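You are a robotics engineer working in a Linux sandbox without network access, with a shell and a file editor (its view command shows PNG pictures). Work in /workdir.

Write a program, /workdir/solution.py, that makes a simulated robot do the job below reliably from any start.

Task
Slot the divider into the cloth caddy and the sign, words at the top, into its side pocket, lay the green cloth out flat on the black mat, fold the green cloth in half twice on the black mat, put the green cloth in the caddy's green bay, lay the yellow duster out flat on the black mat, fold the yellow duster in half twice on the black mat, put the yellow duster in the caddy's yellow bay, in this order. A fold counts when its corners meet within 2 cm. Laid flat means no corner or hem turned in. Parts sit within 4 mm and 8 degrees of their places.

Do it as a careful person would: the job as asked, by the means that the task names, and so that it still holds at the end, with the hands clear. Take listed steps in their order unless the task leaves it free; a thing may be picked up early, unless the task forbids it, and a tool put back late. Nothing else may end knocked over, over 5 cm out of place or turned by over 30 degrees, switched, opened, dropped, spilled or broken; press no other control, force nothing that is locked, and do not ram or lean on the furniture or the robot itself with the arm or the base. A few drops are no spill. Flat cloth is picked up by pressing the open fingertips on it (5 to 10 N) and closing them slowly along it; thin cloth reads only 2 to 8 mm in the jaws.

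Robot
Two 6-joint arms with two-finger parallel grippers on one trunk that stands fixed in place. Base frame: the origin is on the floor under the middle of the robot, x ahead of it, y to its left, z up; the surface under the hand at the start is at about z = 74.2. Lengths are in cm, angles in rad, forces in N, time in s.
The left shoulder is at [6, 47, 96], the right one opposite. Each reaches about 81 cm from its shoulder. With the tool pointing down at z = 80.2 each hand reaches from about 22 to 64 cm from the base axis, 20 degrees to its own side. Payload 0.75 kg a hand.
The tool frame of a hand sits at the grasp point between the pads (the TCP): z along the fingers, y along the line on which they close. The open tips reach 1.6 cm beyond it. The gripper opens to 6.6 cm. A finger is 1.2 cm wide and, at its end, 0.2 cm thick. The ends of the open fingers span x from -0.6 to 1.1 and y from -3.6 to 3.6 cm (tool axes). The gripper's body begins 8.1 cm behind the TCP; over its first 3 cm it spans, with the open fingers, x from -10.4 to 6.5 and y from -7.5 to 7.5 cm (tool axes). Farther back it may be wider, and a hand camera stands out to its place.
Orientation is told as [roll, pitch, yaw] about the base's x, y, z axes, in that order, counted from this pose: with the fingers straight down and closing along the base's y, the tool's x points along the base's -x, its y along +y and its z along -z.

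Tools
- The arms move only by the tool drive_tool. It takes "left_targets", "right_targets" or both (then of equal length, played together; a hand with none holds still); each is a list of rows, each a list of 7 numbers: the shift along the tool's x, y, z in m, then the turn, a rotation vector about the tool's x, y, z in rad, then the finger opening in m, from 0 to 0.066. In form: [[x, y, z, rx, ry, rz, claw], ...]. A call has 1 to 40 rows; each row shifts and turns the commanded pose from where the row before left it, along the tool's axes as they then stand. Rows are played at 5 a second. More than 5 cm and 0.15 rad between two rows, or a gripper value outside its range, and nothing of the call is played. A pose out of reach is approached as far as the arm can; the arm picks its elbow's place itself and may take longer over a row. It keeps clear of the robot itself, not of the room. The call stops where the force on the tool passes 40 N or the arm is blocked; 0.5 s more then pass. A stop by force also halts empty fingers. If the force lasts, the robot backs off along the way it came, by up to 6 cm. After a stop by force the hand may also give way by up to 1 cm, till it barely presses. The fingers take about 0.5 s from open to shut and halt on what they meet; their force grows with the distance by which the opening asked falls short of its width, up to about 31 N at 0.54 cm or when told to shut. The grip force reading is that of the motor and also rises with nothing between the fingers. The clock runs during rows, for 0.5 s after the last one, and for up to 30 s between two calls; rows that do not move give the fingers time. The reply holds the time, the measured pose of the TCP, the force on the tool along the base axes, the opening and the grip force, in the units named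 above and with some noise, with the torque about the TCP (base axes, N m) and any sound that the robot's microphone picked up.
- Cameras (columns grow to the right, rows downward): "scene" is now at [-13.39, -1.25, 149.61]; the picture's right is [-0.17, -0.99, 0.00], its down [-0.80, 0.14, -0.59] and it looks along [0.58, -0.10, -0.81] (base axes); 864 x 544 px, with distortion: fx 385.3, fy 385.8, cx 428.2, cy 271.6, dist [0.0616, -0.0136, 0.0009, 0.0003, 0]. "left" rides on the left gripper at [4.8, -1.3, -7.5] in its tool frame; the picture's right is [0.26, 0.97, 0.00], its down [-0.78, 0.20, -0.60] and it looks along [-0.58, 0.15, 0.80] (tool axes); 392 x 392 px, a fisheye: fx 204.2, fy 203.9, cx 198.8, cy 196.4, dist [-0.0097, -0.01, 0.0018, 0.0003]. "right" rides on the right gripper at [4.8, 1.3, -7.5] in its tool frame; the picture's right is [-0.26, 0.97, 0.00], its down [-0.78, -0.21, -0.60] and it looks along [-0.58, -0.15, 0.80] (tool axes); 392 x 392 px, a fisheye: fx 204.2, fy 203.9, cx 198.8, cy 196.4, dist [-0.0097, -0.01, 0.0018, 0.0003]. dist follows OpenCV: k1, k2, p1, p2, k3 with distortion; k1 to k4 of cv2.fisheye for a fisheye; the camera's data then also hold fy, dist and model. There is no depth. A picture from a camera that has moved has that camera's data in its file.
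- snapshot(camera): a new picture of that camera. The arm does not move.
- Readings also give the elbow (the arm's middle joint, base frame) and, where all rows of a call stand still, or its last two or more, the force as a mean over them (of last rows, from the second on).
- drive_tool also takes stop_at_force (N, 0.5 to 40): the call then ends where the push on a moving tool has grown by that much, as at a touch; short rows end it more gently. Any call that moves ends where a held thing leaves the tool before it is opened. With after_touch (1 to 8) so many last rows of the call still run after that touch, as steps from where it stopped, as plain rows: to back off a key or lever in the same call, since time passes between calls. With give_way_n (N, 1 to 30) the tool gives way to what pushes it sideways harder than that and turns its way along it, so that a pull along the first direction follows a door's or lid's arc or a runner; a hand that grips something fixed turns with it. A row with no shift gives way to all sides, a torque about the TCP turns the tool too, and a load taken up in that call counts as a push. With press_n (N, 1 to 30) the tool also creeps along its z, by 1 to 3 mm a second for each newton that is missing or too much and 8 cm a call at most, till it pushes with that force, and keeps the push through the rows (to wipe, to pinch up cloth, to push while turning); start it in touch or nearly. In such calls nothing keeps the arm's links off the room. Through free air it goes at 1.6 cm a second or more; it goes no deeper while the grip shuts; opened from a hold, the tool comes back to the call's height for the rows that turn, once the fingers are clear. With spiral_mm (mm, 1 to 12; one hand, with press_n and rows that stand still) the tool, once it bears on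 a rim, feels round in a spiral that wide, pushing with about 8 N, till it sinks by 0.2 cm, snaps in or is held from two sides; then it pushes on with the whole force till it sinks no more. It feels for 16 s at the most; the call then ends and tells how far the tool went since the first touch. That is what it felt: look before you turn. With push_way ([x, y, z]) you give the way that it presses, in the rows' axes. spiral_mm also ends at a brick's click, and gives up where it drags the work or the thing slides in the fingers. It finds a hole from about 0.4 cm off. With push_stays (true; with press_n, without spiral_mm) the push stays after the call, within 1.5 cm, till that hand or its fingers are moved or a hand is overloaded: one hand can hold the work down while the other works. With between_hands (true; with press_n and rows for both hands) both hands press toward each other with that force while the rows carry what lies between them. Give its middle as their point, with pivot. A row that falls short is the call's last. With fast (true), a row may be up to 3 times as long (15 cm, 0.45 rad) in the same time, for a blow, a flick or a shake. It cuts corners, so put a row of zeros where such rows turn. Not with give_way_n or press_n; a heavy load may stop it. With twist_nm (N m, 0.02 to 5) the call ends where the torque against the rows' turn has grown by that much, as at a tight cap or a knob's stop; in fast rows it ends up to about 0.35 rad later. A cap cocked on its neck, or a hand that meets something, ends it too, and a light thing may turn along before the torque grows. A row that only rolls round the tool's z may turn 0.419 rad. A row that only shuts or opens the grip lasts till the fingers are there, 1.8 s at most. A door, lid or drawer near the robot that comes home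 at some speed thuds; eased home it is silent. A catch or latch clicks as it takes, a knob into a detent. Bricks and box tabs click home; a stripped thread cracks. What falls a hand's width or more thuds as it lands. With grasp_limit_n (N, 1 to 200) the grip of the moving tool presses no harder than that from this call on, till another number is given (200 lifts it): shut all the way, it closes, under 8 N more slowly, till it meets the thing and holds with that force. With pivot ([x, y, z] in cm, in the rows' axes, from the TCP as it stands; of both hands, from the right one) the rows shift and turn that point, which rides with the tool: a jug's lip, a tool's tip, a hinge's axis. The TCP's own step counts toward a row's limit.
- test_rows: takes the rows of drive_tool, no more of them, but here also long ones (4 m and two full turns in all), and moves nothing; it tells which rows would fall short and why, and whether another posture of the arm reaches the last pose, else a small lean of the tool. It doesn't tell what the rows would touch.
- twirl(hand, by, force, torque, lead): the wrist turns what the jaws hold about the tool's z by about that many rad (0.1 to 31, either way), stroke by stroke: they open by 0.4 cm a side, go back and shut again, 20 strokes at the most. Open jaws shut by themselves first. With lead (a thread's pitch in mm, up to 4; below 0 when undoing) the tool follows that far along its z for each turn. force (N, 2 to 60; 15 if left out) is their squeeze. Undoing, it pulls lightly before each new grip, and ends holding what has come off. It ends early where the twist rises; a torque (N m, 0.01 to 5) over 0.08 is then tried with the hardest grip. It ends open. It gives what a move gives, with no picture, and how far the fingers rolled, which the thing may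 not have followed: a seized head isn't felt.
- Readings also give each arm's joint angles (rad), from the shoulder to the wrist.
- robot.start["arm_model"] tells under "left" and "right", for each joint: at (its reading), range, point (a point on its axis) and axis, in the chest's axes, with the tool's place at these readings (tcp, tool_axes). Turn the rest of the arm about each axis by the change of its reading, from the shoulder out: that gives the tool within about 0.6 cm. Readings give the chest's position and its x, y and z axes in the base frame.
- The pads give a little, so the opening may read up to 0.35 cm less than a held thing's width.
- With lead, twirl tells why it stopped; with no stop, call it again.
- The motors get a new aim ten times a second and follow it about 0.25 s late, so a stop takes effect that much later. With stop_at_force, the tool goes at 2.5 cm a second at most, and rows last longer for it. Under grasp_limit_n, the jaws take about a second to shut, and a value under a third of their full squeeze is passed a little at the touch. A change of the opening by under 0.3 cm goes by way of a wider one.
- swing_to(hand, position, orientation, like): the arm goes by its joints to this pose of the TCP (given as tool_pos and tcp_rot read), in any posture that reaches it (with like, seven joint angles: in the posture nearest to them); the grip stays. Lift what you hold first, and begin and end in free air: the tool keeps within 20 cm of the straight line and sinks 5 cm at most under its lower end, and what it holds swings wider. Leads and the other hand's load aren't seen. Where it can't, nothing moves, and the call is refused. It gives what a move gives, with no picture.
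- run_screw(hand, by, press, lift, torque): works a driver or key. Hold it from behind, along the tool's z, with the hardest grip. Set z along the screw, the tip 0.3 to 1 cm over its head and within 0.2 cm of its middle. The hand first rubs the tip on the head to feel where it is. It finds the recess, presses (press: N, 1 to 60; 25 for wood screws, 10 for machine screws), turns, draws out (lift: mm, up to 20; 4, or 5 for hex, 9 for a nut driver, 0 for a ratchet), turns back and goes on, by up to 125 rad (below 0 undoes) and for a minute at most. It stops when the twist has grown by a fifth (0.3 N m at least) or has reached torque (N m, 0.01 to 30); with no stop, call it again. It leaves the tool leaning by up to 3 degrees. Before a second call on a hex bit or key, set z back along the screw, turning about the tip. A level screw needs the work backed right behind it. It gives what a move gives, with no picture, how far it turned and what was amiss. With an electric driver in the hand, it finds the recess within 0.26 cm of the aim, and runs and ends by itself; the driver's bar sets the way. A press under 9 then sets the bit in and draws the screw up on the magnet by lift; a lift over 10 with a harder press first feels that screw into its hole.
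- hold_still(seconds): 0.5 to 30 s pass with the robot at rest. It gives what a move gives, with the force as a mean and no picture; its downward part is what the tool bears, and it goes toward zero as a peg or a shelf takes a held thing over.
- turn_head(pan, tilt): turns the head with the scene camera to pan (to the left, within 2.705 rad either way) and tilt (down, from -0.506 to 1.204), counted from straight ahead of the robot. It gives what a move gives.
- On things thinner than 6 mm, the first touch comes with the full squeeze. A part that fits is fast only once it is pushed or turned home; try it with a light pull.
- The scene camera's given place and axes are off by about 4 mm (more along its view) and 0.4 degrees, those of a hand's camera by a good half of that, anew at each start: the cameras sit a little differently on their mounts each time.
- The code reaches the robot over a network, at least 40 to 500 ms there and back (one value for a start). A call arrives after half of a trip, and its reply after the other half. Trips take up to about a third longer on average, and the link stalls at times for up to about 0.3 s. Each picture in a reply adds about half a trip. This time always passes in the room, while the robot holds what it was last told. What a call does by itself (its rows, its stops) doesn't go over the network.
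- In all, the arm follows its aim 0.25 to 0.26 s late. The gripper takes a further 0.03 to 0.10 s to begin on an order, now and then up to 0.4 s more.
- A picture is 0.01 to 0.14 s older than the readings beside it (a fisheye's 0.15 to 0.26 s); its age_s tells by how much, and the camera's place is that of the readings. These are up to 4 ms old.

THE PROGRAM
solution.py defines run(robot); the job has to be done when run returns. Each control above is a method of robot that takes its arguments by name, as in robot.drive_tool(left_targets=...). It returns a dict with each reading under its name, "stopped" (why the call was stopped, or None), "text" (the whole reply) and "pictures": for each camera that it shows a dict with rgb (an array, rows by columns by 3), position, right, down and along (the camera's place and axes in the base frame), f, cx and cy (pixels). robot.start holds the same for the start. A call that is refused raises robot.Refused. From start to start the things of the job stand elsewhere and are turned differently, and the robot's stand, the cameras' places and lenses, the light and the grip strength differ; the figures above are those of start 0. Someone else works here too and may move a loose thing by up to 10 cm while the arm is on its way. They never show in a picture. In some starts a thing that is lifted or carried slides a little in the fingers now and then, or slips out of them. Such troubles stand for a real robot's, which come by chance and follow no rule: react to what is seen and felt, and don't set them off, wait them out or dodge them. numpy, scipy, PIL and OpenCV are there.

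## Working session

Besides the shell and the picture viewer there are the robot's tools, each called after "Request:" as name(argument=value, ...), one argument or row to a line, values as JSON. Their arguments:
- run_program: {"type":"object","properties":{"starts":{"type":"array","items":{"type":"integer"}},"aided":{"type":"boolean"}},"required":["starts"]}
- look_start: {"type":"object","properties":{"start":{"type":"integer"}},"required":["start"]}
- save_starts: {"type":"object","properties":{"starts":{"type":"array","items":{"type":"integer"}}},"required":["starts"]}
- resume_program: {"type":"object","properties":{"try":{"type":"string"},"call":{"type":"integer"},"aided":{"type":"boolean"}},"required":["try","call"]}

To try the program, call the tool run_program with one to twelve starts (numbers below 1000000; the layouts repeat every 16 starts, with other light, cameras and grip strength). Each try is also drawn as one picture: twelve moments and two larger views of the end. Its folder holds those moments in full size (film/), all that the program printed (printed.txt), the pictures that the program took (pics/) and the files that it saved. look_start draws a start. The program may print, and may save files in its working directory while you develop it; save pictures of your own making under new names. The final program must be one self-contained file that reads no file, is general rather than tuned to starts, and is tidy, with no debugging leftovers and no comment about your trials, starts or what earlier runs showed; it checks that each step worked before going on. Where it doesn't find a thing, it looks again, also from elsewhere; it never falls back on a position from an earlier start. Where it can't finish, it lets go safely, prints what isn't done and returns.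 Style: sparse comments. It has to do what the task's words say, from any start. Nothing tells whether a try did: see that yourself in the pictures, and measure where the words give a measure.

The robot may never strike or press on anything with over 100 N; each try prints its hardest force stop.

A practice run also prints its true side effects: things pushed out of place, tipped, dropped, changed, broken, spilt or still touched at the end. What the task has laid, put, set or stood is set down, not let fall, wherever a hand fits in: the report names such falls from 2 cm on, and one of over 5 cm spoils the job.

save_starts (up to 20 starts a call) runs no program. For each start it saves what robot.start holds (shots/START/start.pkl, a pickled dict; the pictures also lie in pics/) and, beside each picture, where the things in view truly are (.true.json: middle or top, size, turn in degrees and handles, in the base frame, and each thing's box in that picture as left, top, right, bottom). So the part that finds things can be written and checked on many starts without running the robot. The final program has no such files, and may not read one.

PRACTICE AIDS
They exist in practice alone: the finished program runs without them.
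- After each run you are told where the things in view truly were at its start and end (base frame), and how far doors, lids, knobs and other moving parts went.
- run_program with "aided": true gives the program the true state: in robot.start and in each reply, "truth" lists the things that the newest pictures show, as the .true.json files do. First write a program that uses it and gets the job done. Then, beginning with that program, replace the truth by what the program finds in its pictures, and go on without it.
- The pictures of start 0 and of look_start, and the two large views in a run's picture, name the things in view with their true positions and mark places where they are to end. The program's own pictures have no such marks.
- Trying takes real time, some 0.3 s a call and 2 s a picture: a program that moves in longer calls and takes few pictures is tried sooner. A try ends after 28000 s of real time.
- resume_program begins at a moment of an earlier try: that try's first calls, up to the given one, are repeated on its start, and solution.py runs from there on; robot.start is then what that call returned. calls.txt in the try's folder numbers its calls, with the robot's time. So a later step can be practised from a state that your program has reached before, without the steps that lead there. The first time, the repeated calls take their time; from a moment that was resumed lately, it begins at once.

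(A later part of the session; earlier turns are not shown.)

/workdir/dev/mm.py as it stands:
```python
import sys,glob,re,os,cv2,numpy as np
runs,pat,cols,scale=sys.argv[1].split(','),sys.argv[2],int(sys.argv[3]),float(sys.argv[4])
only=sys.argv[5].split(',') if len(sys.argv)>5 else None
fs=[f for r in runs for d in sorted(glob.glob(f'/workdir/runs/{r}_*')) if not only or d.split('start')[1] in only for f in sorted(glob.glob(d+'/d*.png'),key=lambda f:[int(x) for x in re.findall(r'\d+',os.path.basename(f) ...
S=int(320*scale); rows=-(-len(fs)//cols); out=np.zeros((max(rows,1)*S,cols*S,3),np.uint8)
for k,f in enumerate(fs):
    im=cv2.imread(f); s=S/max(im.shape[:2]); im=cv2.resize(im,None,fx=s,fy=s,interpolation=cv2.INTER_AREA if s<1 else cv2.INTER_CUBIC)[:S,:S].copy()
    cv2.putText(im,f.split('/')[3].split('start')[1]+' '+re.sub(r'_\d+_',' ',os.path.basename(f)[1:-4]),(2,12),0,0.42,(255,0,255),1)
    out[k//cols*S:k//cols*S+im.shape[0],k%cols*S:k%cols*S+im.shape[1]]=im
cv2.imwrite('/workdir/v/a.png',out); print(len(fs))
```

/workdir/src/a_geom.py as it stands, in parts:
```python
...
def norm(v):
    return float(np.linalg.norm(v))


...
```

```bash
cd /workdir; cat src/h_spread.py; cat src/e_plates.py | head -150
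```

```text
class Spreader:
    """Opens a cloth out: what trails when it is drawn over the mat is always one of its corners or hems."""

    def __init__(self, hands, colour, side, thickness):
        self.hands, self.world, self.rig = hands, hands.world, hands.rig
        self.colour, self.side, self.thickness = colour, side, thickness
        mat = self.world.mat.pos
        self.near = mat[0] - MAT_SIZE[0] / 2 + 2.0
        self.middle = mat[1] + np.clip(-mat[1], -1.5, 1.5)
        self.rng = np.random.default_rng(0)
        self.doubtful, self.stale, self.smoothed, self.crosswise, self.open_corner = [], 0, 0, False, None

    def square(self, outline):
        """The corners of the spread cloth, anticlockwise from the near right one, and by how much each falls short."""
        box = cv2.boxPoints(cv2.minAreaRect(outline.points.astype(np.float32)))
        box = np.array(sorted(box, key=lambda p: angle_of(p - outline.centre)), float)
        sides = np.linalg.norm(box - np.roll(box, 1, 0), axis=1)
        short = -outline.inside(box)
        P('   square', round(outline.area / self.side ** 2, 3), sides[:2], short, self.world.on_mat(outline))
        spread = outline.area > 0.92 * self.side ** 2 and np.abs(sides - self.side).max() < 1.8 and short.max() < 3
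        return (box, short) if spread and self.world.on_mat(outline, 0.5) else (None, None)

    @staticmethod
    def bulge(outline, a, b):
        return np.abs((outline.between(a, b) - a.xy) @ left_of(unit(b.xy - a.xy))).max()

    def hems(self, outline):
        """Pairs of corners that seem to be the ends of one hem, the likeliest first."""
        found = []
        for a, b in product(outline.corners, repeat=2):
            length = norm(a.xy - b.xy) / self.side
            if 0.72 < length < 1.07 and len(outline.between(a, b)) * outline.plan.step < 1.25 * length * self.side:
                nearness = left_of(unit(b.xy - a.xy))[0]
                score = a.quality + b.quality + 0.2 * abs(nearness) - 3 * max(0.97 - length, 0) - 0.15 * self.bulge(outline, a, b)
                score -= 0.5 * sum(norm(c.xy - xy) < 6 for c in (a, b) for xy in self.doubtful)
                if score > 0.3 and (nearness > -0.5 or not self.hands.held):
                    found.append((score + self.rng.uniform(0, 0.1), a, b))
        return sorted(found, key=lambda f: -f[0])

    def hem_pinches(self, outline):
        hands, rig = self.hands, self.rig
        held, hands.held, pair = hands.held, {}, None
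        for score, a, b in self.hems(outline)[:3]:
            P('   hem', round(score, 2), a.xy, b.xy)
            left, right = (a, b) if a.xy[1] > b.xy[1] else (b, a)
            pair = pair or hands.together(hands.edge_pinches(rig.left, outline, left, left is a),
                                          hands.edge_pinches(rig.right, outline, right, right is a))
        hands.held = held
        return pair

    def tip_pinch(self, arm, outline, depth, partner=None):
        """A pinch at the corner that lies farthest by the measure depth."""
        farthest = max((depth(c.xy) for c in outline.corners), default=0)
        found = []
        for corner in outline.corners:
            # seen from the head, raised folds look like corners on the far side
            hidden = max(-corner.inward @ unit(corner.xy), 0) * (outline.area < 0.4 * self.side ** 2 and partner is None)
            cost = 0.4 * (farthest - depth(corner.xy)) - corner.sharpness + hidden + self.rng.uniform(0, 0.2)
            # held exactly on its diagonal, a cloth hides one free corner under the other
            opposite = partner is not None and norm(corner.xy - partner) > self.side + 6.5
            for ahead in (True, False) if cost < 2 else ():
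                options = {"offsets": (5.0, 6.0, 4.0)} if opposite else {}
                for pinch in self.hands.edge_pinches(arm, outline, corner, ahead, **options)[:1]:
                    towards = 0 if partner is None else pinch.along @ unit(partner - pinch.point)
                    found.append((cost + 0.6 * pinch.cost - 0.5 * towards, pinch))
        return min(found, key=lambda f: f[0])[1] if found else None

    def take_one_layer(self, pinches, outline):
        """Where an edge pinch has caught several layers, a light one farther in takes only the top one."""
        hands, again = self.hands, []
        hands.take(pinches, outline, self.colour)
        for p in pinches:
            pose = p.pose.shifted(-2.2 * p.outer * unit(at(p.pose.axes[:, 1], 0.0)) + at(p.along, 0.0) * 1.5)
            if p.arm.width > 0.18 + 1.3 * self.thickness and p.arm.reaches(pose) and hands.room(p.arm, pose) > 0.8:
                again.append(Pinch(p.arm, pose, p.point, 0.0, p.along))
                again[-1].outer, again[-1].offset, again[-1].bite = p.outer, p.offset + 1.5, 5.7
        if again:
            hands.let_go(*(p.arm for p in again))
            hands.take(again, outline, self.colour, 8.0)

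    def any_pinch(self, outline):
        """A pinch somewhere on the cloth, for when no corner can be had."""
        hands, plan = self.hands, outline.plan
        spots = plan.xy[outline.field > min(2.5, 0.6 * outline.field.max())]
        for spot in spots[self.rng.permutation(len(spots))[:25]]:
            for arm, yaw in product(self.rig.arms, (0.0, np.pi / 2)):
                pinches = hands.ridge_pinches(arm, at(spot, SURFACE + 0.9), heading(self.world.caddy.yaw + yaw), 0.0, 5.5)
                if pinches and spot[0] > self.world.edge + 3:
                    return pinches[0]
        raise Mishap("the cloth is out of reach")

    def trail(self, arm):
        """One hand lets the cloth hang free and draws it out along the table."""
        hands, here, x = self.hands, arm.goal, self.near + 7.5
        top = self.side * 1.41
        if arm is self.rig.left:
            first, way = max(self.world.mat.pos[1] - 12, -12), ((0, top), (14, top - 14), (28, 12), (38, 4), (44, 2))
        else:
            first, way = self.world.mat.pos[1] + 10, ((-6, top), (0, top - 10), (-8, 14), (-16, 4), (-19, 2))
        tips = [np.array([x, first + y, SURFACE + z]) for y, z in way]
        tips = [at(here.tip + share * (tips[0] - here.tip), SURFACE + z) for share, z in ((0.1, 16), (0.5, top - 5))] + tips
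        path = [arm.reaching(tips[0], here.facing)]
        path += [arm.reaching(tip, -arm.side * max(abs(arm.bearing(tip)), 0.9), 0.15) for tip in tips[1:]]
        hands.carry({arm: path[:3]}, 20, rest=4)
        hands.carry({arm: path[3:]}, 20)
        self.crosswise = False
        if arm is self.rig.right:
            hands.let_go(arm)

    def spread(self):
        """Both hands let the cloth hang free, pull it taut and draw it onto the mat."""
        hands, arms = self.hands, self.rig.arms
        span = norm(arms[0].goal.tip - arms[1].goal.tip) - 0.3
        hang = np.array([self.near + 6, self.middle, SURFACE + self.side + 3])
        facings = hands.hang(hang, span)
        while span < 1.41 * self.side - 2:
            span += 2.0
            hands.both([hands.pair(hang, span, facings)], 8, rest=1)
            P('   span', round(span, 1), round(hands.span(), 1))
            if span - hands.span() > 0.8:
                break
        span = hands.span() - 0.6
        is_hem = abs(span + sum(p.offset for p in hands.held.values()) - self.side) < 3
        length = np.interp(span, [self.side - 2, 1.41 * self.side - 5], [self.side - 1.5, 0.75 * self.side])
        # a pinched hem stays turned in unless it leads the way
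        leading = np.array([hands.held[arm].outer * arm.goal.axes[0, 1] for arm in arms])
        towards = is_hem and (leading < 0).all()
        if towards:
            end = self.near + 1.5
            way = [(end + x, SURFACE + z, cant) for x, z, cant in (
                (length + 4, length + 2, -1), (length - 1, length - 2, -1), (0.6 * length, 0.58 * length, -1),
                (0.3 * length, 0.22 * length, -0.6), (3, 2.5, 0), (0, 1.2, 0))]
        else:
            end = self.near + length + 0.8
            way = [(x, z, cant * (x < end - 5)) for x, z, cant in hands.over_edge(length, end, 1.2)]
        middle = self.middle - is_hem * (hands.held[arms[0]].offset - hands.held[arms[1]].offset) / 2
        while middle < self.middle + 8 and hands.room(arms[1], hands.pair(at([end, middle], SURFACE), span, facings)[1].opened(4.5)) < 1.0:
            middle += 0.5
        pairs = [hands.pair(np.array([x, middle, z]), span, facings, cant=0.3 * cant) for x, z, cant in way]
        P('   spread', round(span, 1), 'hem', is_hem, 'leading', leading, 'middle', middle)
        hands.both(pairs[:1], 15, rest=3)
        hands.both(pairs[1:], [20] * (len(pairs) - 2) + [10])
        self.doubtful = [arm.goal.tip[:2] for arm, lead in zip(arms, leading) if (lead < 0) != towards]
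        self.crosswise = not is_hem
        if is_hem:
            hands.let_go(*arms)

    def strokes(self, arm, corner, centre):
        """Ways of stroking out over a corner, the best first."""
        for skew in (0.0, 0.3, -0.3, 0.55, -0.55):
            outward = heading(angle_of(corner - centre) + skew)
            start = corner + 1.9 * unit(centre - corner) - 3.0 * outward
            found = []
            for p in self.hands.ridge_pinches(arm, at(start, SURFACE), left_of(outward), 0.0, 0.6, cant=-X.scant):
                end, p.along = p.pose.shifted(at(2.8 * outward, 0.0), 6.2), outward
                if self.hands.room(arm, end) > 0.5 and arm.reaches(end):
                    found.append(p)
            if found:
                break
        return found

    def smooth(self, outline, corners, short):
        for pair in ((3, 0), (2, 1)):
            options = [self.strokes(arm, corners[k], corners.mean(0)) for arm, k in zip(self.rig.arms, pair) if short[k] > X.short]
            pinches = len(options) > 1 and self.hands.together(*options) or [found[0] for found in options if found][:1]
            P('   smooth', [len(found) for found in options], len(pinches))
            if pinches:
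                self.hands.stroke(pinches, outline, self.colour)

    def open_further(self, outline):
        hands, rig, held = self.hands, self.rig, list(self.hands.held)
        share, hint, self.open_corner, self.smoothed = outline.area / self.side ** 2, self.open_corner, None, 0
        self.stale = 0 if share > 0.8 else self.stale
        pinches = self.hem_pinches(outline) if share > 0.48 and len(held) != 1 and self.stale < 2 else None
        if pinches:
            self.stale += 1
            hands.let_go(*held)
            self.take_one_layer(pinches, outline)
            return self.spread()
        if held:
            keeper = min(held[::-1], key=lambda arm: hands.held[arm].offset > 3.5 or not hands.held[arm].outer)
            hold = keeper.goal.tip[:2]
            hands.let_go(*(arm for arm in held if arm is not keeper))
            pinch = self.tip_pinch(rig.other(keeper), outline, (lambda xy: -xy[0]) if self.crosswise else lambda xy: norm(xy - hold), hold)
            if pinch is None or norm(pinch.point - hold) < 14 or len(hands.missed) > 1:
                return hands.let_go(keeper)
            self.take_one_layer([pinch], outline) if self.crosswise else hands.take([pinch], outline, self.colour)
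            return self.spread()
        self.stale = 0
        pinch = len(hands.missed) < 3 and self.tip_pinch(rig.left, outline, lambda xy: 0.0 if hint is None else -norm(xy - hint))
        if pinch and (hint is not None or share > 0.4):
            self.take_one_layer([pinch], outline)
        else:
            pinch = pinch or self.any_pinch(outline)
            hands.take([pinch], outline, self.colour)
        return self.trail(pinch.arm)

    def carry_on(self):
        """After a mishap: a corner that is still held is kept for the next step."""
        hands = self.hands
        try:
            hands.lift_free()
            if len(hands.held) == 1:
                arm, = hands.held
                if arm.goal.tip[2] > SURFACE + 5:
                    hands.stand_by()
                    self.trail(arm)
                return
        except Mishap:
            pass
        hands.recover()

    def work_on(self, outline):
        """Takes the next step towards a flat cloth; gives its corners once it is."""
        corners, short = (None, None) if self.hands.held else self.square(outline)
        if corners is not None:
            measure(TOP[0], 'flat%d' % self.smoothed, outline); P('M   short', short)
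            if short.max() > X.short and self.smoothed < X.smooth:
                self.smoothed += 1
                return self.smooth(outline, corners, short)
            if short.max() < X.accept:
                return corners
        self.open_further(outline)
        return None


class Plate:
    """A rigid slab; its frame is centred, with x along its width, y through it and z up."""

    def __init__(self, name, size, colour, seat, mouth, holds, bite):
        self.name, self.size, self.colour = name, np.array(size), colour
        self.seat, self.mouth, self.holds, self.bite = seat, mouth, holds, bite
        self.corners = np.array([[x, y, z] for x in (-1, 1) for y in (-1, 1) for z in (-1, 1)]) * self.size / 2
        self.pose = None

    def edges(self, pose, eye, step=0.4):
        return Edges.silhouette(np.zeros(3), self.size, pose.inverse() @ eye, self.colour, ANY ^ self.colour, step)

    def distance(self, points, pose=None):
        return box_distance(points, self.pose if pose is None else pose, self.size)

    def outline(self, view, pose):
        mask = np.zeros(view.classes.shape, np.uint8)
        pixels = view.project(pose @ self.edges(pose, view.pos, 0.6).points)
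        cv2.fillConvexPoly(mask, cv2.convexHull(np.round(np.clip(pixels, -2000, 2000) * 8).astype(np.int32)), 1, shift=3)
        return mask > 0

    def refine(self, view, pose, freedom, spread, reaches):
        """Fits the outline with the pose free to move by the twists in freedom."""
        def placed(x):
            return pose.twisted(x @ freedom)

        x, fitted, _ = fit_edges(view, lambda x: self.edges(placed(x), view.pos),
                                 lambda x: lambda p: view.project(placed(x) @ p), np.zeros(len(spread)), spread, reaches)
        return placed(x), fitted

    def match(self, view, pose, mask, known):
        drawn = self.outline(view, pose) & known
        return (drawn & mask).sum() / max((drawn | mask).sum(), 1)


def holding_at(pose, held):
    """Tool pose that puts a held thing at pose."""
    return (pose @ held.inverse()).opened(0.0)


ON_TABLE = np.eye(6)[[0, 1, 5]]
STANDING, ON_SIDE, LYING = np.eye(3), turn([0, np.pi / 2, 0]), turn([np.pi / 2, 0, 0])


class Fitter:
    """Puts the divider and the sign in their places."""

    def __init__(self, world):
        self.world, self.rig = world, world.rig
        self.divider = Plate("divider", (17.8, 1.2, 5.0), RED, level((0, 0), 2.7, np.pi / 2), 3.8, (-3.2, -4.2, -5.2), 0.7)
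        self.sign = Plate("sign", (5.0, 1.2, 7.0), WHITE, level((0, -10.32), 3.7, 0.0), 2.8, (0.0, -0.8), 0.2)
        self.plates = (self.divider, self.sign)

    def find(self, plate, view):
        """The plate at rest on the table, or None."""
        world = self.world
        mask = view.classes == plate.colour
        if plate.colour == WHITE:
            tray = world.caddy @ Pose([0, -1, 1.8])
            mask &= ~Plate("caddy", np.add(TRAY_SIZE, (1.5, 3.5, 0.5)), WHITE, None, 0, (), 0).outline(view, tray)
            mask = morph(morph(mask, cv2.MORPH_OPEN, 1), cv2.MORPH_CLOSE, 2)
        hiding = RED | GREEN | YELLOW if plate.colour == WHITE else WHITE | GREEN | YELLOW
        best = 0.55, None
        for blob in blobs(mask, 40):
            middle = view.on_plane(np.argwhere(blob)[:, ::-1].mean(0), SURFACE + 2.5)
            if world.plan.value(world.table, middle) < 0.5 or blob.sum() > 150 * (view.focal[0] / norm(middle - view.pos)) ** 2:
                continue
            if plate.colour == RED:
                blob = mask & (ndi.distance_transform_edt(~blob) < 7 * view.focal[0] / norm(middle - view.pos))
            known = blob | ((view.classes > 0) & ((view.classes & hiding) == 0))
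            pixels = np.argwhere(blob)[:, ::-1]
            for rest in (STANDING, LYING, ON_SIDE)[:3 if plate is self.sign else 2]:
                z = SURFACE + np.abs(rest[2] @ plate.size) / 2
                spots = view.on_plane(pixels[::max(1, len(pixels) // 300)], z)
                centre = cv2.minAreaRect(spots[:, :2].astype(np.float32))[0]
                guesses = [Pose(at(centre, z), turn(UP * yaw) @ rest) for yaw in np.arange(0, np.pi, np.pi / 18)]
                if plate.pose is not None and abs(abs(plate.pose.axes[2] @ rest[2]) - 1) < 0.01:
                    guesses.append(plate.pose)
                guesses.sort(key=lambda g: -plate.match(view, g, blob, known))
                for guess in guesses[:3]:
                    pose, _ = plate.refine(view, guess, ON_TABLE, [3, 3, 0.3], (12, 6, 3, 2))
                    score = plate.match(view, pose, blob, known) + 0.03 * (rest is STANDING)
                    if score > best[0]:
                        best = score, pose
        return best[1]

    def look(self):
        view = self.world.overview()
        self.world.track_caddy(view)
        for plate in self.plates:
            plate.pose = self.seated(plate, view) or self.find(plate, view)
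        self.cloths = self.world.plan.classes(view, SURFACE + 1) & (GREEN | YELLOW) > 0
        self.cloths &= ~self.world.plan.fill(rectangle(self.world.caddy, TRAY_SIZE, 2))

    def seated(self, plate, view):
        """The plate's pose if it stands at or just above its seat."""
        seat = self.world.caddy @ plate.seat
        for rise in (0.0, 1.5, 3.0):
            pose, _ = plate.refine(view, seat.raised(rise), np.eye(6), [0.15, 0.15, 2, 0.1, 0.1, 0.02], (5, 3, 2))
            drawn = view.classes[plate.outline(view, pose)]
            drawn = drawn[drawn > 0]
            if len(drawn) > 40 and pose.pos[2] > seat.pos[2] - 0.6 and (drawn == TABLE).mean() < 0.12 and (
                    drawn == plate.colour).mean() > (0.5 if plate is self.sign else 0.75):
                return pose
        return None

    def clearance(self, arm, pose, plate):
        points = pose @ arm.body(pose.grip)
        gaps = [other.distance(points) for other in self.plates if other is not plate and other.pose is not None]
        return min(gaps + [self.world.caddy_gap(points)])

    def grasps(self, arm, plate, pose):
        """Ways of taking a standing plate by its top edge, the best first."""
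        found = []
        top = pose.pos[2] + np.abs(pose.axes[2] @ plate.size) / 2
        for yaw in angle_of(left_of(pose.axes[:, 1])) + np.array([0, np.pi]):
            outward = np.sign(left_of(heading(yaw)) @ heading(arm.bearing(pose.pos)))
            for hold, lean, cant in product(plate.holds, np.arange(0, 0.65, 0.1), (0, 0.1, 0.2, 0.3, 0.4)):
                axes = hand_axes(yaw, lean, cant * outward)
                grasp = Pose(at(pose.pos[:2] + hold * heading(yaw), top - plate.bite), axes, 3.6)
                if arm.reaches(grasp, slack=0.4) and arm.reaches(grasp.raised(5), slack=0.1):
                    gap = min(self.clearance(arm, grasp.raised(z), plate) for z in (0, 2, 4))
                    if gap > 0.3 and (arm is self.rig.left or self.seat_for(plate, self.gripped(grasp, pose))):
                        cost = lean + 3 * cant + 0.15 * abs(hold) + 0.3 * abs(arm.roll(grasp)) + max(1.5 - gap, 0)
                        found.append((cost, grasp))
        return [grasp for _, grasp in sorted(found, key=lambda f: f[0])]

    @staticmethod
    def gripped(tool, pose):
        """The plate's pose in the hand once the pads have squared it up."""
        held = tool.inverse() @ pose
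        square = turn(np.cross(held.axes[:, 1], [0, np.sign(held.axes[1, 1]), 0]))
        return Pose(square @ held.pos * [1, 0, 1], square @ held.axes)

    @staticmethod
    def faced(arm, held, pose, rise):
        """Pose, or pose with the other face to the front, if the hand can lower the plate there; else None."""
        options = []
        for half in (0, np.pi):
            turned = pose @ level((0, 0), 0.0, half)
            tool = turned @ held.inverse()
            if arm.reaches(tool, tool.raised(rise), slack=0.5):
                options.append((abs(arm.roll(tool)), turned))
        return min(options, key=lambda o: o[0])[1] if options else None

    def seat_for(self, plate, held):
        return self.faced(self.rig.right, held, self.world.caddy @ plate.seat, plate.mouth + 3)
```

```bash
cd /workdir; cat src/e_plates.py | tail -n +151; head -60 runs/086_start92/log.txt; ls runs/086_start92 runs/086_start92/film
```

```text
    def approach(self, arm, pose):
        here = arm.goal
        height = max(pose.pos[2], SURFACE + 14)
        path = [pose]
        if norm((here.pos - pose.pos)[:2]) > 4:
            over = pose.raised(height - pose.pos[2])
            while not arm.reaches(over) and norm(over.pos - pose.pos) < 20:
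                over = over.shifted(unit(at(arm.shoulder - pose.pos, 0.0)))
            path = [here.raised(max(height - here.pos[2], 0))] * int(here.pos[2] < height - 1) + [over, pose]
        self.rig.move({arm: path})

    def pick(self, arm, plate):
        """Takes the plate and lifts it a little; gives its pose in the hand, or None."""
        rig = self.rig
        for _ in range(3):
            grasps = self.grasps(arm, plate, plate.pose)
            if not grasps:
                return None
            self.approach(arm, grasps[0].raised(5))
            rig.settle(arm)
            view = self.world.close_up(arm)
            expected, plate.pose = plate.pose, self.seated(plate, view) or self.find(plate, view)
            if plate.pose is None or abs(plate.pose.axes[2, 1]) > 0.5:
                return None
            if norm(plate.pose.pos - expected.pos) < 1.0 and abs(plate.pose.axes[:, 1] @ expected.axes[:, 1]) > 0.99:
                break
        grasps = self.grasps(arm, plate, plate.pose)
        if not grasps:
            return None
        grasp = grasps[0].twisted(view.tool.twist_to(arm.pose))
        rig.move({arm: [grasp.raised(4), grasp]}, 8)
        rig.settle(arm, within=0.15)
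        rig.grip({arm: 1.9})
        rig.grip({arm: 0.0}, 4, rest=2)
        if not self.holding(arm):
            rig.grip({arm: 3.6})
            rig.move({arm: arm.goal.raised(5)})
            return None
        held = self.gripped(arm.pose, plate.pose)
        rig.move({arm: arm.goal.raised(1.5)}, 6)
        return self.in_hand(arm, plate, held)[0]

    def holding(self, arm):
        return 0.6 < arm.width < 1.6

    def in_hand(self, arm, plate, held):
        """The plate's pose in the hand as the hand's camera shows it, and that picture."""
        if not self.holding(arm):
            return None, None
        view = self.world.close_up(arm, learn=False)
        if plate.colour == RED:
            view.classes = view.unmasked
        freedom = np.kron(np.eye(2), view.tool.axes.T)
        pose = view.tool @ held
        freedom[3:, :3] = np.cross(view.tool.axes.T, pose.pos - view.tool.pos)
        fits = [plate.refine(view, pose, freedom, [1.5, 0.3, 1.5, 0.03, 0.3, 0.03], reaches)
                for reaches in ((6, 3, 2, 2), (24, 16, 8, 4, 2, 2))]
        pose = fits[int(fits[1][1] > fits[0][1] + 3)][0]
        return view.tool.inverse() @ pose, view

    def carry(self, arm, plate, held, target):
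        """Lifts the plate over what is in its way and brings it above target."""
        here = arm.goal
        bottom = lambda tool: (tool @ held @ plate.corners)[:, 2].min()
        height = SURFACE + (8.2 if plate is self.divider else 6.5)
        up = here.raised(max(height - bottom(here), 0))
        while not arm.reaches(up) and norm(up.pos - here.pos) < 14:
            up = up.shifted(0.5 * unit(at(arm.shoulder - here.pos, 0.0)))
        return self.rig.move({arm: [up, target.raised(max(height - bottom(target), 0)), target]}, (10, 15, 8))

    def insert(self, plate, held):
        """Gives the plate's pose in the hand if it is still there."""
        rig, arm, world = self.rig, self.rig.right, self.world
        seat, depth = self.seat_for(plate, held), plate.mouth - TRAY_FLOOR
        if seat is None:
            return held
        in_caddy, aside = world.caddy.inverse() @ seat, Pose([0, -5 * (plate is self.sign), depth + 2.2])
        self.carry(arm, plate, held, holding_at(world.caddy @ aside @ in_caddy, held))
        for attempt in range(4):
            before = world.caddy
            world.track_caddy(world.overview())
            if world.caddy is not before:
                P('   caddy moved',before.twist_to(world.caddy))
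                rig.move({arm: holding_at(world.caddy @ aside @ in_caddy, held)}, 8)
            seat, (held, view) = world.caddy @ in_caddy, self.in_hand(arm, plate, held)
            if held is None or not arm.reaches(*(holding_at(seat.raised(z), held) for z in (0, depth + 1.6))):
                return held
            target = holding_at(seat, held).twisted(view.tool.twist_to(arm.pose))
            rig.move({arm: [target.raised(depth + 1.6), target.raised(depth + 0.7)]}, (6, 3))
            rig.settle(arm, within=0.08, angle=0.007, rounds=6, weights=(1, 1, 0.2))
            if not self.holding(arm):
                return None
            P('   miss',arm.pose.twist_to(target.raised(depth+.7))*[1,1,1,57,57,57],view.fitted)
            rig.move({arm: target.raised(depth - 1.2)}, 2.5, stop_at_force=7)
            P('   down',arm.pose.twist_to(target)*[1,1,1,57,57,57],depth,bool(rig.reply['stopped']),arm.force)
            if attempt > 1 and arm.pose.pos[2] - target.pos[2] > depth - 0.7:
                rig.press({arm: [arm.aim] * 4}, 5, spiral_mm=3)
            if attempt < 2 or 0.15 < arm.pose.pos[2] - target.pos[2] < depth - 0.7:
                rig.press({arm: [arm.aim] * 14}, 7)
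                P('   press',arm.pose.twist_to(target)*[1,1,1,57,57,57],arm.force)
            held, view = self.in_hand(arm, plate, held)
            if held is None:
                return None
            P('   SEAT',(view.tool @ held).twist_to(seat)*[1,1,1,57,57,57],view.fitted)
            if self.misplaced(plate, view.tool @ held, seat) < 0.8:
                rig.grip({arm: 2.4}, 4)
                rig.move({arm: arm.goal.raised(7)}, 10)
                return None
            rise = target.pos[2] + depth + 2.2 - arm.goal.pos[2]
            rig.move({arm: [arm.goal.raised(rise), holding_at(world.caddy @ aside @ in_caddy, held)]}, 6)
        return self.in_hand(arm, plate, held)[0]

    @staticmethod
    def misplaced(plate, pose, seat):
        """How far the worst corner of the plate stands above its place."""
        return (pose @ plate.corners)[:, 2].max() - (seat @ plate.corners)[:, 2].max()

    def stand_on_mat(self, arm, plate, held):
        """Stands the plate where the right hand can take it."""
        rig, world = self.rig, self.world
        free, places = world.plan.distance(self.cloths), []
        for x, y, yaw in product(np.arange(-13, 8, 2.5), np.arange(-9, 10, 3.0), np.radians([70, 90, 110])):
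            place = self.faced(arm, held, world.mat @ level((x, y), plate.size[2] / 2, yaw), 6)
            if place is not None:
                line = place @ np.outer(np.linspace(-0.5, 0.5, 9), [plate.size[0], 0, 0])
                gaps = [p.distance(line) for p in self.plates if p is not plate and p.pose is not None]
                gap = min(gaps + [world.plan.value(free, line).min(),
                                  2 * self.clearance(arm, holding_at(place, held).opened(3.6), plate)])
                if gap > 2:
                    places.append((norm(place.pos - rig.right.shoulder) + 2 * max(6 - gap, 0), place))
        places = [place for _, place in sorted(places, key=lambda p: p[0])]
        place = next((p for p in places if self.grasps(rig.right, plate, p)), places[0] if places else plate.pose)
        self.carry(arm, plate, held, holding_at(place.raised(2), held))
        held = self.in_hand(arm, plate, held)[0]
        if held is not None:
            self.set_down(arm, holding_at(place, held))

    def set_down(self, arm, tool):
        rig = self.rig
        rig.move({arm: tool.raised(1.2)}, 6)
        rig.settle(arm)
        rig.move({arm: tool.raised(-0.7)}, 2.5, stop_at_force=6)
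        rig.grip({arm: 3.2}, 3)
        rig.move({arm: arm.goal.raised(5)}, 8)

    def place(self, plate):
        rig = self.rig
        for _ in range(6):
            self.look()
            P(plate.name, None if plate.pose is None else (plate.pose.pos, np.degrees(plate.pose.yaw), plate.pose.axes[2]))
            if plate.pose is None:
                continue
            seat = self.world.caddy @ plate.seat
            if norm(plate.pose.pos - seat.pos) < 0.5 and self.misplaced(plate, plate.pose, seat) < 0.8:
                self.world.fitted.append(plate)
                return
            arm = rig.right if self.grasps(rig.right, plate, plate.pose) else rig.left
            held = self.pick(arm, plate)
            if held is not None and arm is rig.right:
                held = self.insert(plate, held)
            if held is not None:
                self.stand_on_mat(arm, plate, held)
            rig.park()
        raise Trouble(f"the {plate.name} is not in its place")
divider (array([55.39, -1.05, 76.7 ]), 84.83556722301286, array([0., 0., 1.]))
   in_hand [-1.93 -0.01  3.01] [ 0.04 -0.01 -0.08 -0.2  -0.16  0.03] 1.1
   in_hand [-1.93 -0.05  3.1 ] [ 0.   -0.04  0.09 -0.06  0.11 -0.05] 1.1
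   miss [ 0.04  0.05 -0.04  0.21 -0.13 -0.15] 145
   down [ 0.01  0.03 -2.48  0.07  0.14 -0.13] 3.5999999999999996 False [0.8 0.4 1.6]
   press [-0.02 -0.02  0.06 -0.37  0.26 -0.13] [-0.52 -0.45  5.63]
   in_hand [-1.96 -0.05  3.04] [-0.03  0.   -0.06 -0.01  0.25  0.26] 1.1
   SEAT [-0.01 -0.01 -0.   -0.1   0.22  0.11] 81
divider (array([ 48.18, -35.91,  76.97]), 89.91870454093765, array([ 0.  , -0.03,  1.  ]))
sign (array([ 53.6 , -18.77,  77.7 ]), 60.61969058651548, array([0., 0., 1.]))
   in_hand [ 0.03 -0.04  3.2 ] [ 0.07 -0.04 -0.06  0.09  0.39 -0.01] 1.1
   in_hand [ 0.03 -0.    3.25] [-0.    0.04  0.05 -0.08  2.32  0.05] 1.1
   miss [ 0.04  0.04  0.09 -0.23 -0.06  0.05] 57
   down [ 0.04 -0.08 -1.42 -0.23 -0.06  0.16] 2.5999999999999996 False [ 1.2 -0.8  1.5]
   press [-0.09 -0.1  -0.79 -0.12  0.23 -0.01] [-0.33 -0.96  8.01]
   in_hand [-0.07 -0.07  3.15] [-0.1  -0.07 -0.1   0.25  0.45 -0.03] 1.1
   SEAT [-0.18  0.04 -0.87 -0.05 -0.52 -0.06] 75
   in_hand [ 0.02 -0.    3.25] [ 0.08  0.07  0.1  -0.22  0.48  0.08] 1.1
   miss [-0.01  0.04  0.04  0.03  0.01 -0.  ] 59
   down [ 0.01  0.02 -1.52  0.02 -0.16 -0.01] 2.5999999999999996 False [1.6 0.4 3.1]
   press [-0.04  0.03 -1.3   0.02  0.01 -0.01] [0.97 0.37 8.87]
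   in_hand [0.14 0.03 3.32] [ 0.12  0.04  0.08 -0.09  1.99 -0.  ] 1.1
   SEAT [ 0.09  0.05 -1.15 -0.24 -2.22 -0.06] 78
   in_hand [0.05 0.06 3.36] [-0.09  0.03  0.04 -0.12 -2.19  0.03] 1.1
   miss [-0.06 -0.01 -0.13  0.03  0.25 -0.06] 71
   down [-0.4  -0.02 -3.26  0.05  1.05  0.16] 2.5999999999999996 True [1.6 0.4 0.5]
   ! 95 152.9 ['the right tool went since the first touch: [0.03, 0.01, -0.45]']
   in_hand [0.41 0.04 3.36] [ 0.36 -0.02 -0.    0.18  6.67  0.  ] 1.1
   SEAT [-0.54  0.01 -1.82  0.42 -6.45  0.38] 78
   caddy moved [ 0.28 -1.04  0.    0.    0.    0.02]
   in_hand [0.46 0.06 3.38] [0.05 0.02 0.02 0.02 2.52 0.07] 1.1
   ! 103 161.2 ['stopped in row 1 (right hand): the held thing left the tool; the commanded pose is now the measured one']
sign None
sign (array([53.15, 30.52, 74.8 ]), 45.24377189300117, array([0., 1., 0.]))
sign None
sign (array([51.39, 30.01, 76.7 ]), 139.42912827314248, array([-1.,  0.,  0.]))
sign None
Traceback (most recent call last):
  File "solution.py", line 1984, in run
    try: fn(ROBOT[0])
         ~~^^^^^^^^^^
  File "solution.py", line 2114, in run
    rig=Rig(robot); w=World(rig); rig.park(); w.survey(); w.calibrate(); f=Fitter(w); f.place(f.divider); f.place(f.sign)
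                                                                                                          ~~~~~~~^^^^^^^^
  File "solution.py", line 1114, in place
    raise Trouble(f"the {plate.name} is not in its place")
<run_path>.Trouble: the sign is not in its place

runs/086_start92:
calls.txt
d037_01_held.png
d040_02_held.png
d049_03_held.png
d065_04_held.png
d068_05_held.png
d073_06_held.png
d076_07_held.png
d084_08_held.png
d087_09_held.png
d096_10_held.png
d100_11_held.png
film
film.png
log.txt
pics
printed.txt
solution.py

runs/086_start92/film:
00_0s.png
01_18s.png
02_36s.png
03_53s.png
04_70s.png
05_79s.png
06_99s.png
07_111s.png
08_123s.png
09_156s.png
10_172s.png
11_180s.png
```

```bash
cd /workdir; python dev/mm.py 086 'held' 4 1 92; cat runs/086_start92/printed.txt | head -30; cat runs/086_start92/calls.txt | sed -n 60,112p | cut -c1-200
```

```text
11
CRASH
60 89.2 s drive_tool
61 90.3 s drive_tool
62 91.5 s drive_tool
63 93.5 s drive_tool
64 94.7 s drive_tool
65 94.9 s snapshot
66 98.8 s drive_tool
67 99.0 s snapshot
68 99.3 s snapshot
69 101.6 s drive_tool
70 102.7 s drive_tool
71 104.3 s drive_tool
72 107.8 s drive_tool
73 107.9 s snapshot
74 110.5 s drive_tool
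75 110.8 s snapshot
76 111.1 s snapshot
77 113.4 s drive_tool
78 114.5 s drive_tool
79 115.6 s drive_tool
80 116.7 s drive_tool
81 117.8 s drive_tool
82 119.4 s drive_tool
83 122.9 s drive_tool
84 123.1 s snapshot
85 125.6 s drive_tool
86 125.8 s snapshot
87 126.1 s snapshot
88 128.3 s drive_tool
89 129.4 s drive_tool
90 130.6 s drive_tool
91 131.7 s drive_tool
92 132.8 s drive_tool
93 133.9 s drive_tool
94 135.2 s drive_tool
95 152.9 s drive_tool
96 153.1 s snapshot
97 155.5 s drive_tool
98 155.7 s snapshot
99 156.8 s drive_tool
100 156.9 s snapshot
101 159.2 s drive_tool
102 160.3 s drive_tool
103 161.2 s drive_tool
104 163.5 s drive_tool
105 163.7 s snapshot
106 164.5 s snapshot
107 168.5 s drive_tool
108 168.7 s snapshot
109 171.9 s drive_tool
110 172.1 s snapshot
111 172.8 s snapshot
112 176.4 s drive_tool
```

View /workdir/v/a.png

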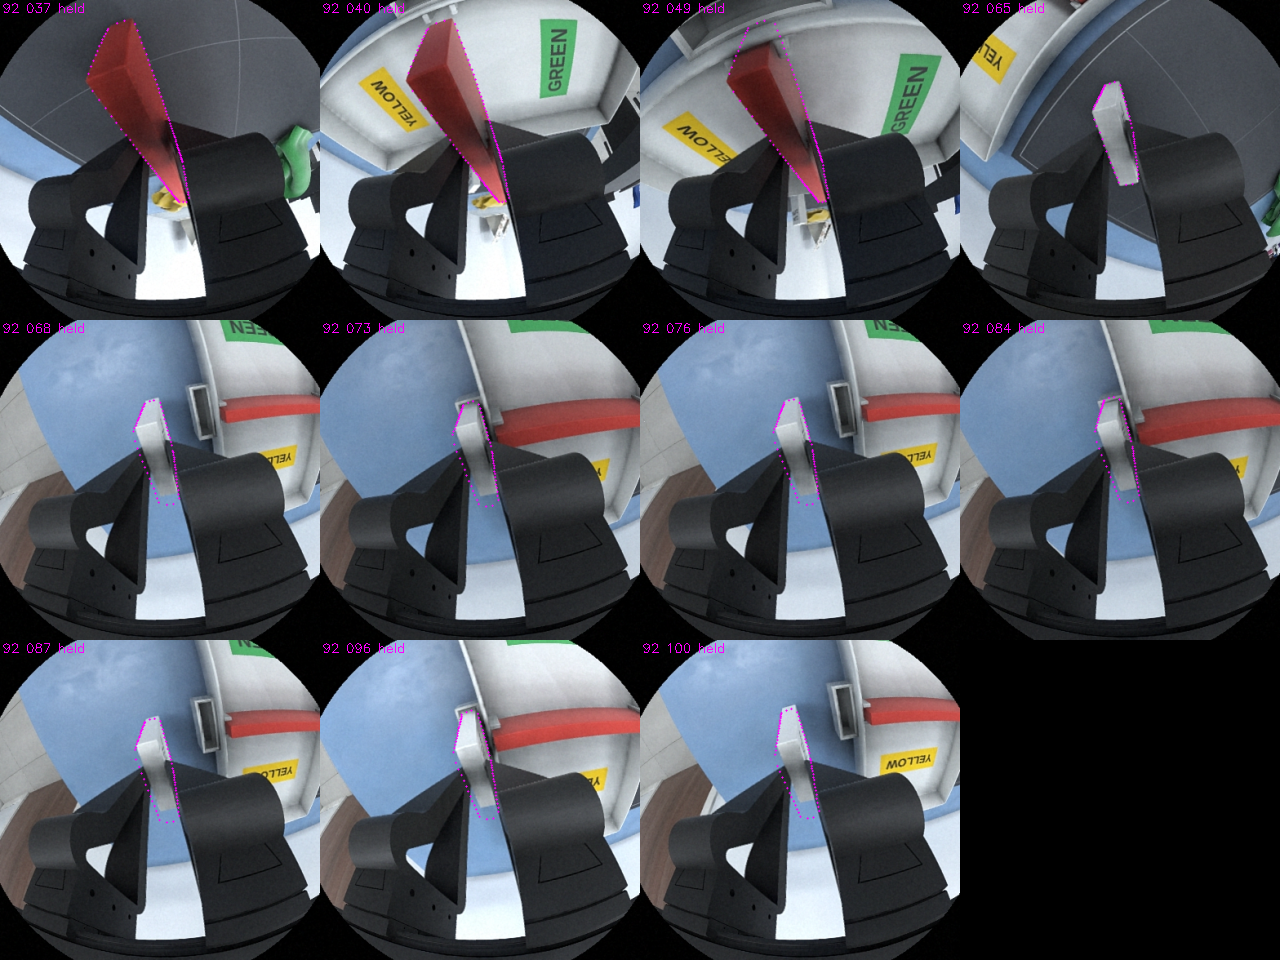

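View /workdir/runs/086_start92/film.png

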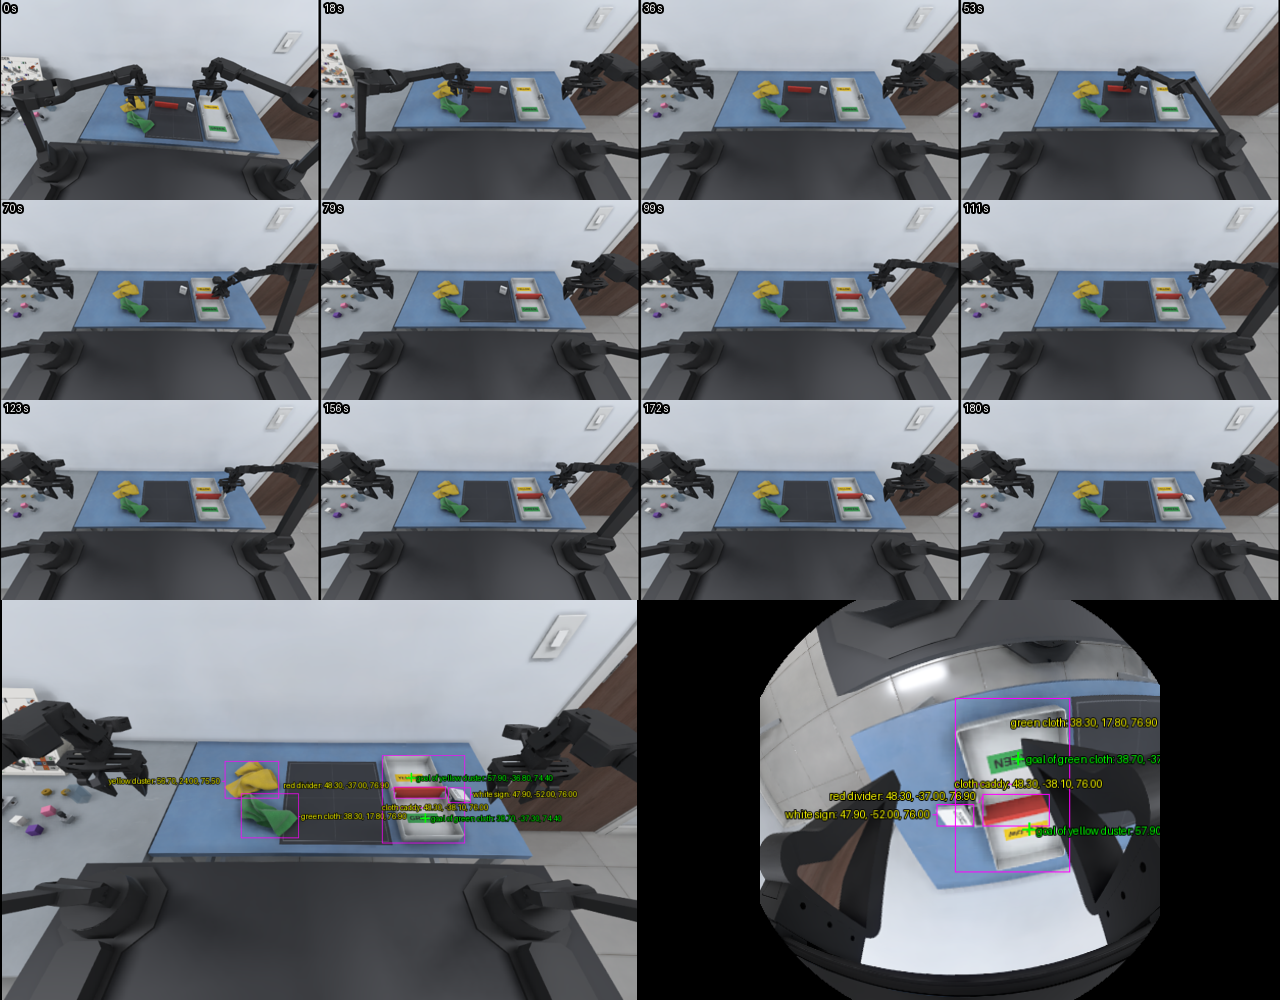

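```bash
cd /workdir; cat dev/x6.py; cat > dev/x7.py <<'E'
import json,glob,sys,numpy as np
np.set_printoptions(precision=1,suppress=True,linewidth=220,floatmode='fixed',sign=' ')
col=sys.argv[2]
for d in sorted(sum((glob.glob(f'runs/{r}_start*') for r in sys.argv[1].split(',')),[])):
    try: R=[json.loads(l) for l in open(d+'/rec.jsonl')]
    except: continue
    for i,r in enumerate(R):
        if r['tag']!='touch2' or r['colour']!=col: continue
        S={}
        for q in R[i:]:
            if q['tag'] in S or (q['tag'] in('nip1','touch2') and S): break
            if q['c'] is not None: S[q['tag']]=q
        if 'f2' not in S: continue
        c=np.array(S['touch2']['c']); left=np.argsort(-c[:,1])[:2]; right=np.argsort(-c[:,1])[2:]
        L=left[np.argsort(c[left,2])]; Rr=right[np.argsort(c[right,2])]
        idx=[L[0],L[1],Rr[0],Rr[1]]   # left-bottom,left-top,right-bottom,right-top
        t=np.array(S['touch2']['tips'])
        f=np.array(S['f2']['c'])[idx]; tl=np.array(S['laid2']['tips'])
        c=c[idx]
        xy=lambda f:max(np.linalg.norm((a-b)[:2]) for a in f for b in f)
        print(d[-2:],r['n'],'in%.1f F%d/%d'%(r['X']['inset'],r['X']['force'],r['X']['farforce']),'w',np.array(S['nip2']['w']).round(2).tolist(),'f1',(c[1]-c[0])[:2],(c[3]-c[2])[:2],'|', *[(q-f.mean(0))[:2] for q in f],'z',f[:,2]-74.2,'XY%.1f'%xy(f))
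E
python dev/x7.py 086 g; python dev/x7.py 086 y
```

```text
import json,sys,glob,numpy as np
np.set_printoptions(precision=1,suppress=True,linewidth=200)
tags=sys.argv[2].split(',') if len(sys.argv)>2 else None
for r in sorted(sum((glob.glob('/workdir/runs/%s*'%a) for a in sys.argv[1].split(',')),[])):
    try: R=[json.loads(l) for l in open(r+'/rec.jsonl')]
    except: continue
    for i,d in enumerate(R):
        if d['tag']=='f2' and R[i-1]['tag']=='laid2':
            k=np.argsort(np.array(d['c'])[:,2]); print(r[-11:],d['colour'],d['n'])
            j=i+1
            while j<len(R) and R[j]['tag'] in('f2h','nip3','hang3','laid3','stow'): j+=1
            for e in R[i-6:j]:
                if tags and e['tag'] not in tags: continue
                c=np.array(e['c'])[k]; t=np.array(e['tips']); print('  %-6s'%e['tag'],*(c-[0,0,74.2]),'tips',*(t-[0,0,74.2]),e['w'])
86 185 in2.0 F19/24 w [1.02, 1.03] f1 [-0.5  0.1] [-0.2  0.3] | [-0.7 -1.1] [ 0.7  0.7] [-0.8 -0.4] [ 0.8  0.8] z [ 0.6  0.3  1.4  2.4] XY2.4
86 318 in1.2 F19/15 w [0.8, 1.07] f1 [-0.5 -0.1] [-0.2  0.1] | [-0.6 -0.2] [ 1.0  1.7] [-0.8 -1.7] [ 0.5  0.1] z [ 0.8  0.3  1.4  2.2] XY3.8
86 467 in2.0 F24/15 w [1.38, 0.89] f1 [-0.3  0.0] [-0.4  0.0] | [-0.8 -0.4] [ 1.2  1.2] [-1.0 -0.8] [ 0.6 -0.1] z [ 1.0  0.6  1.5  1.8] XY3.0
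88 195 in1.2 F24/15 w [0.55, 0.84] f1 [-0.5 -0.3] [ 0.1  0.0] | [-0.7 -0.4] [ 1.5  1.7] [-1.2 -1.2] [ 0.3 -0.1] z [ 0.3  0.8  0.9  1.5] XY4.0
88 336 in2.0 F19/15 w [0.78, 0.88] f1 [-0.3  0.0] [-0.2  0.2] | [-0.6 -0.4] [ 0.8  0.7] [-0.9 -0.8] [ 0.6  0.5] z [ 1.1  0.3  1.8  1.7] XY2.3
87 179 in2.0 F19/24 w [0.94, 0.73] f1 [-0.4 -0.3] [ 0.7  0.3] | [ 0.2  0.2] [-0.2 -0.1] [-0.4  0.0] [ 0.3 -0.2] z [ 0.2  0.1  0.3  1.1] XY0.7
87 338 in1.2 F19/15 w [0.53, 0.32] f1 [ 0.1 -0.4] [ 1.2 -1.6] | [-0.6 -2.6] [ 0.4 -1.1] [ 0.7  2.4] [-0.5  1.4] z [ 0.1  0.1  0.1  0.7] XY5.2Traceback (most recent call last):
  File "/workdir/dev/x7.py", line 18, in <module>
    f=np.array(S['f2']['c'])[idx]; tl=np.array(S['laid2']['tips'])
                                               ~^^^^^^^^^
KeyError: 'laid2'
Traceback (most recent call last):
  File "/workdir/dev/x7.py", line 18, in <module>
    f=np.array(S['f2']['c'])[idx]; tl=np.array(S['laid2']['tips'])
                                               ~^^^^^^^^^
KeyError: 'laid2'
```

```bash
cd /workdir; python dev/mm.py 086 'above' 6 0.7 86,88,94,96
```

```text
24
```

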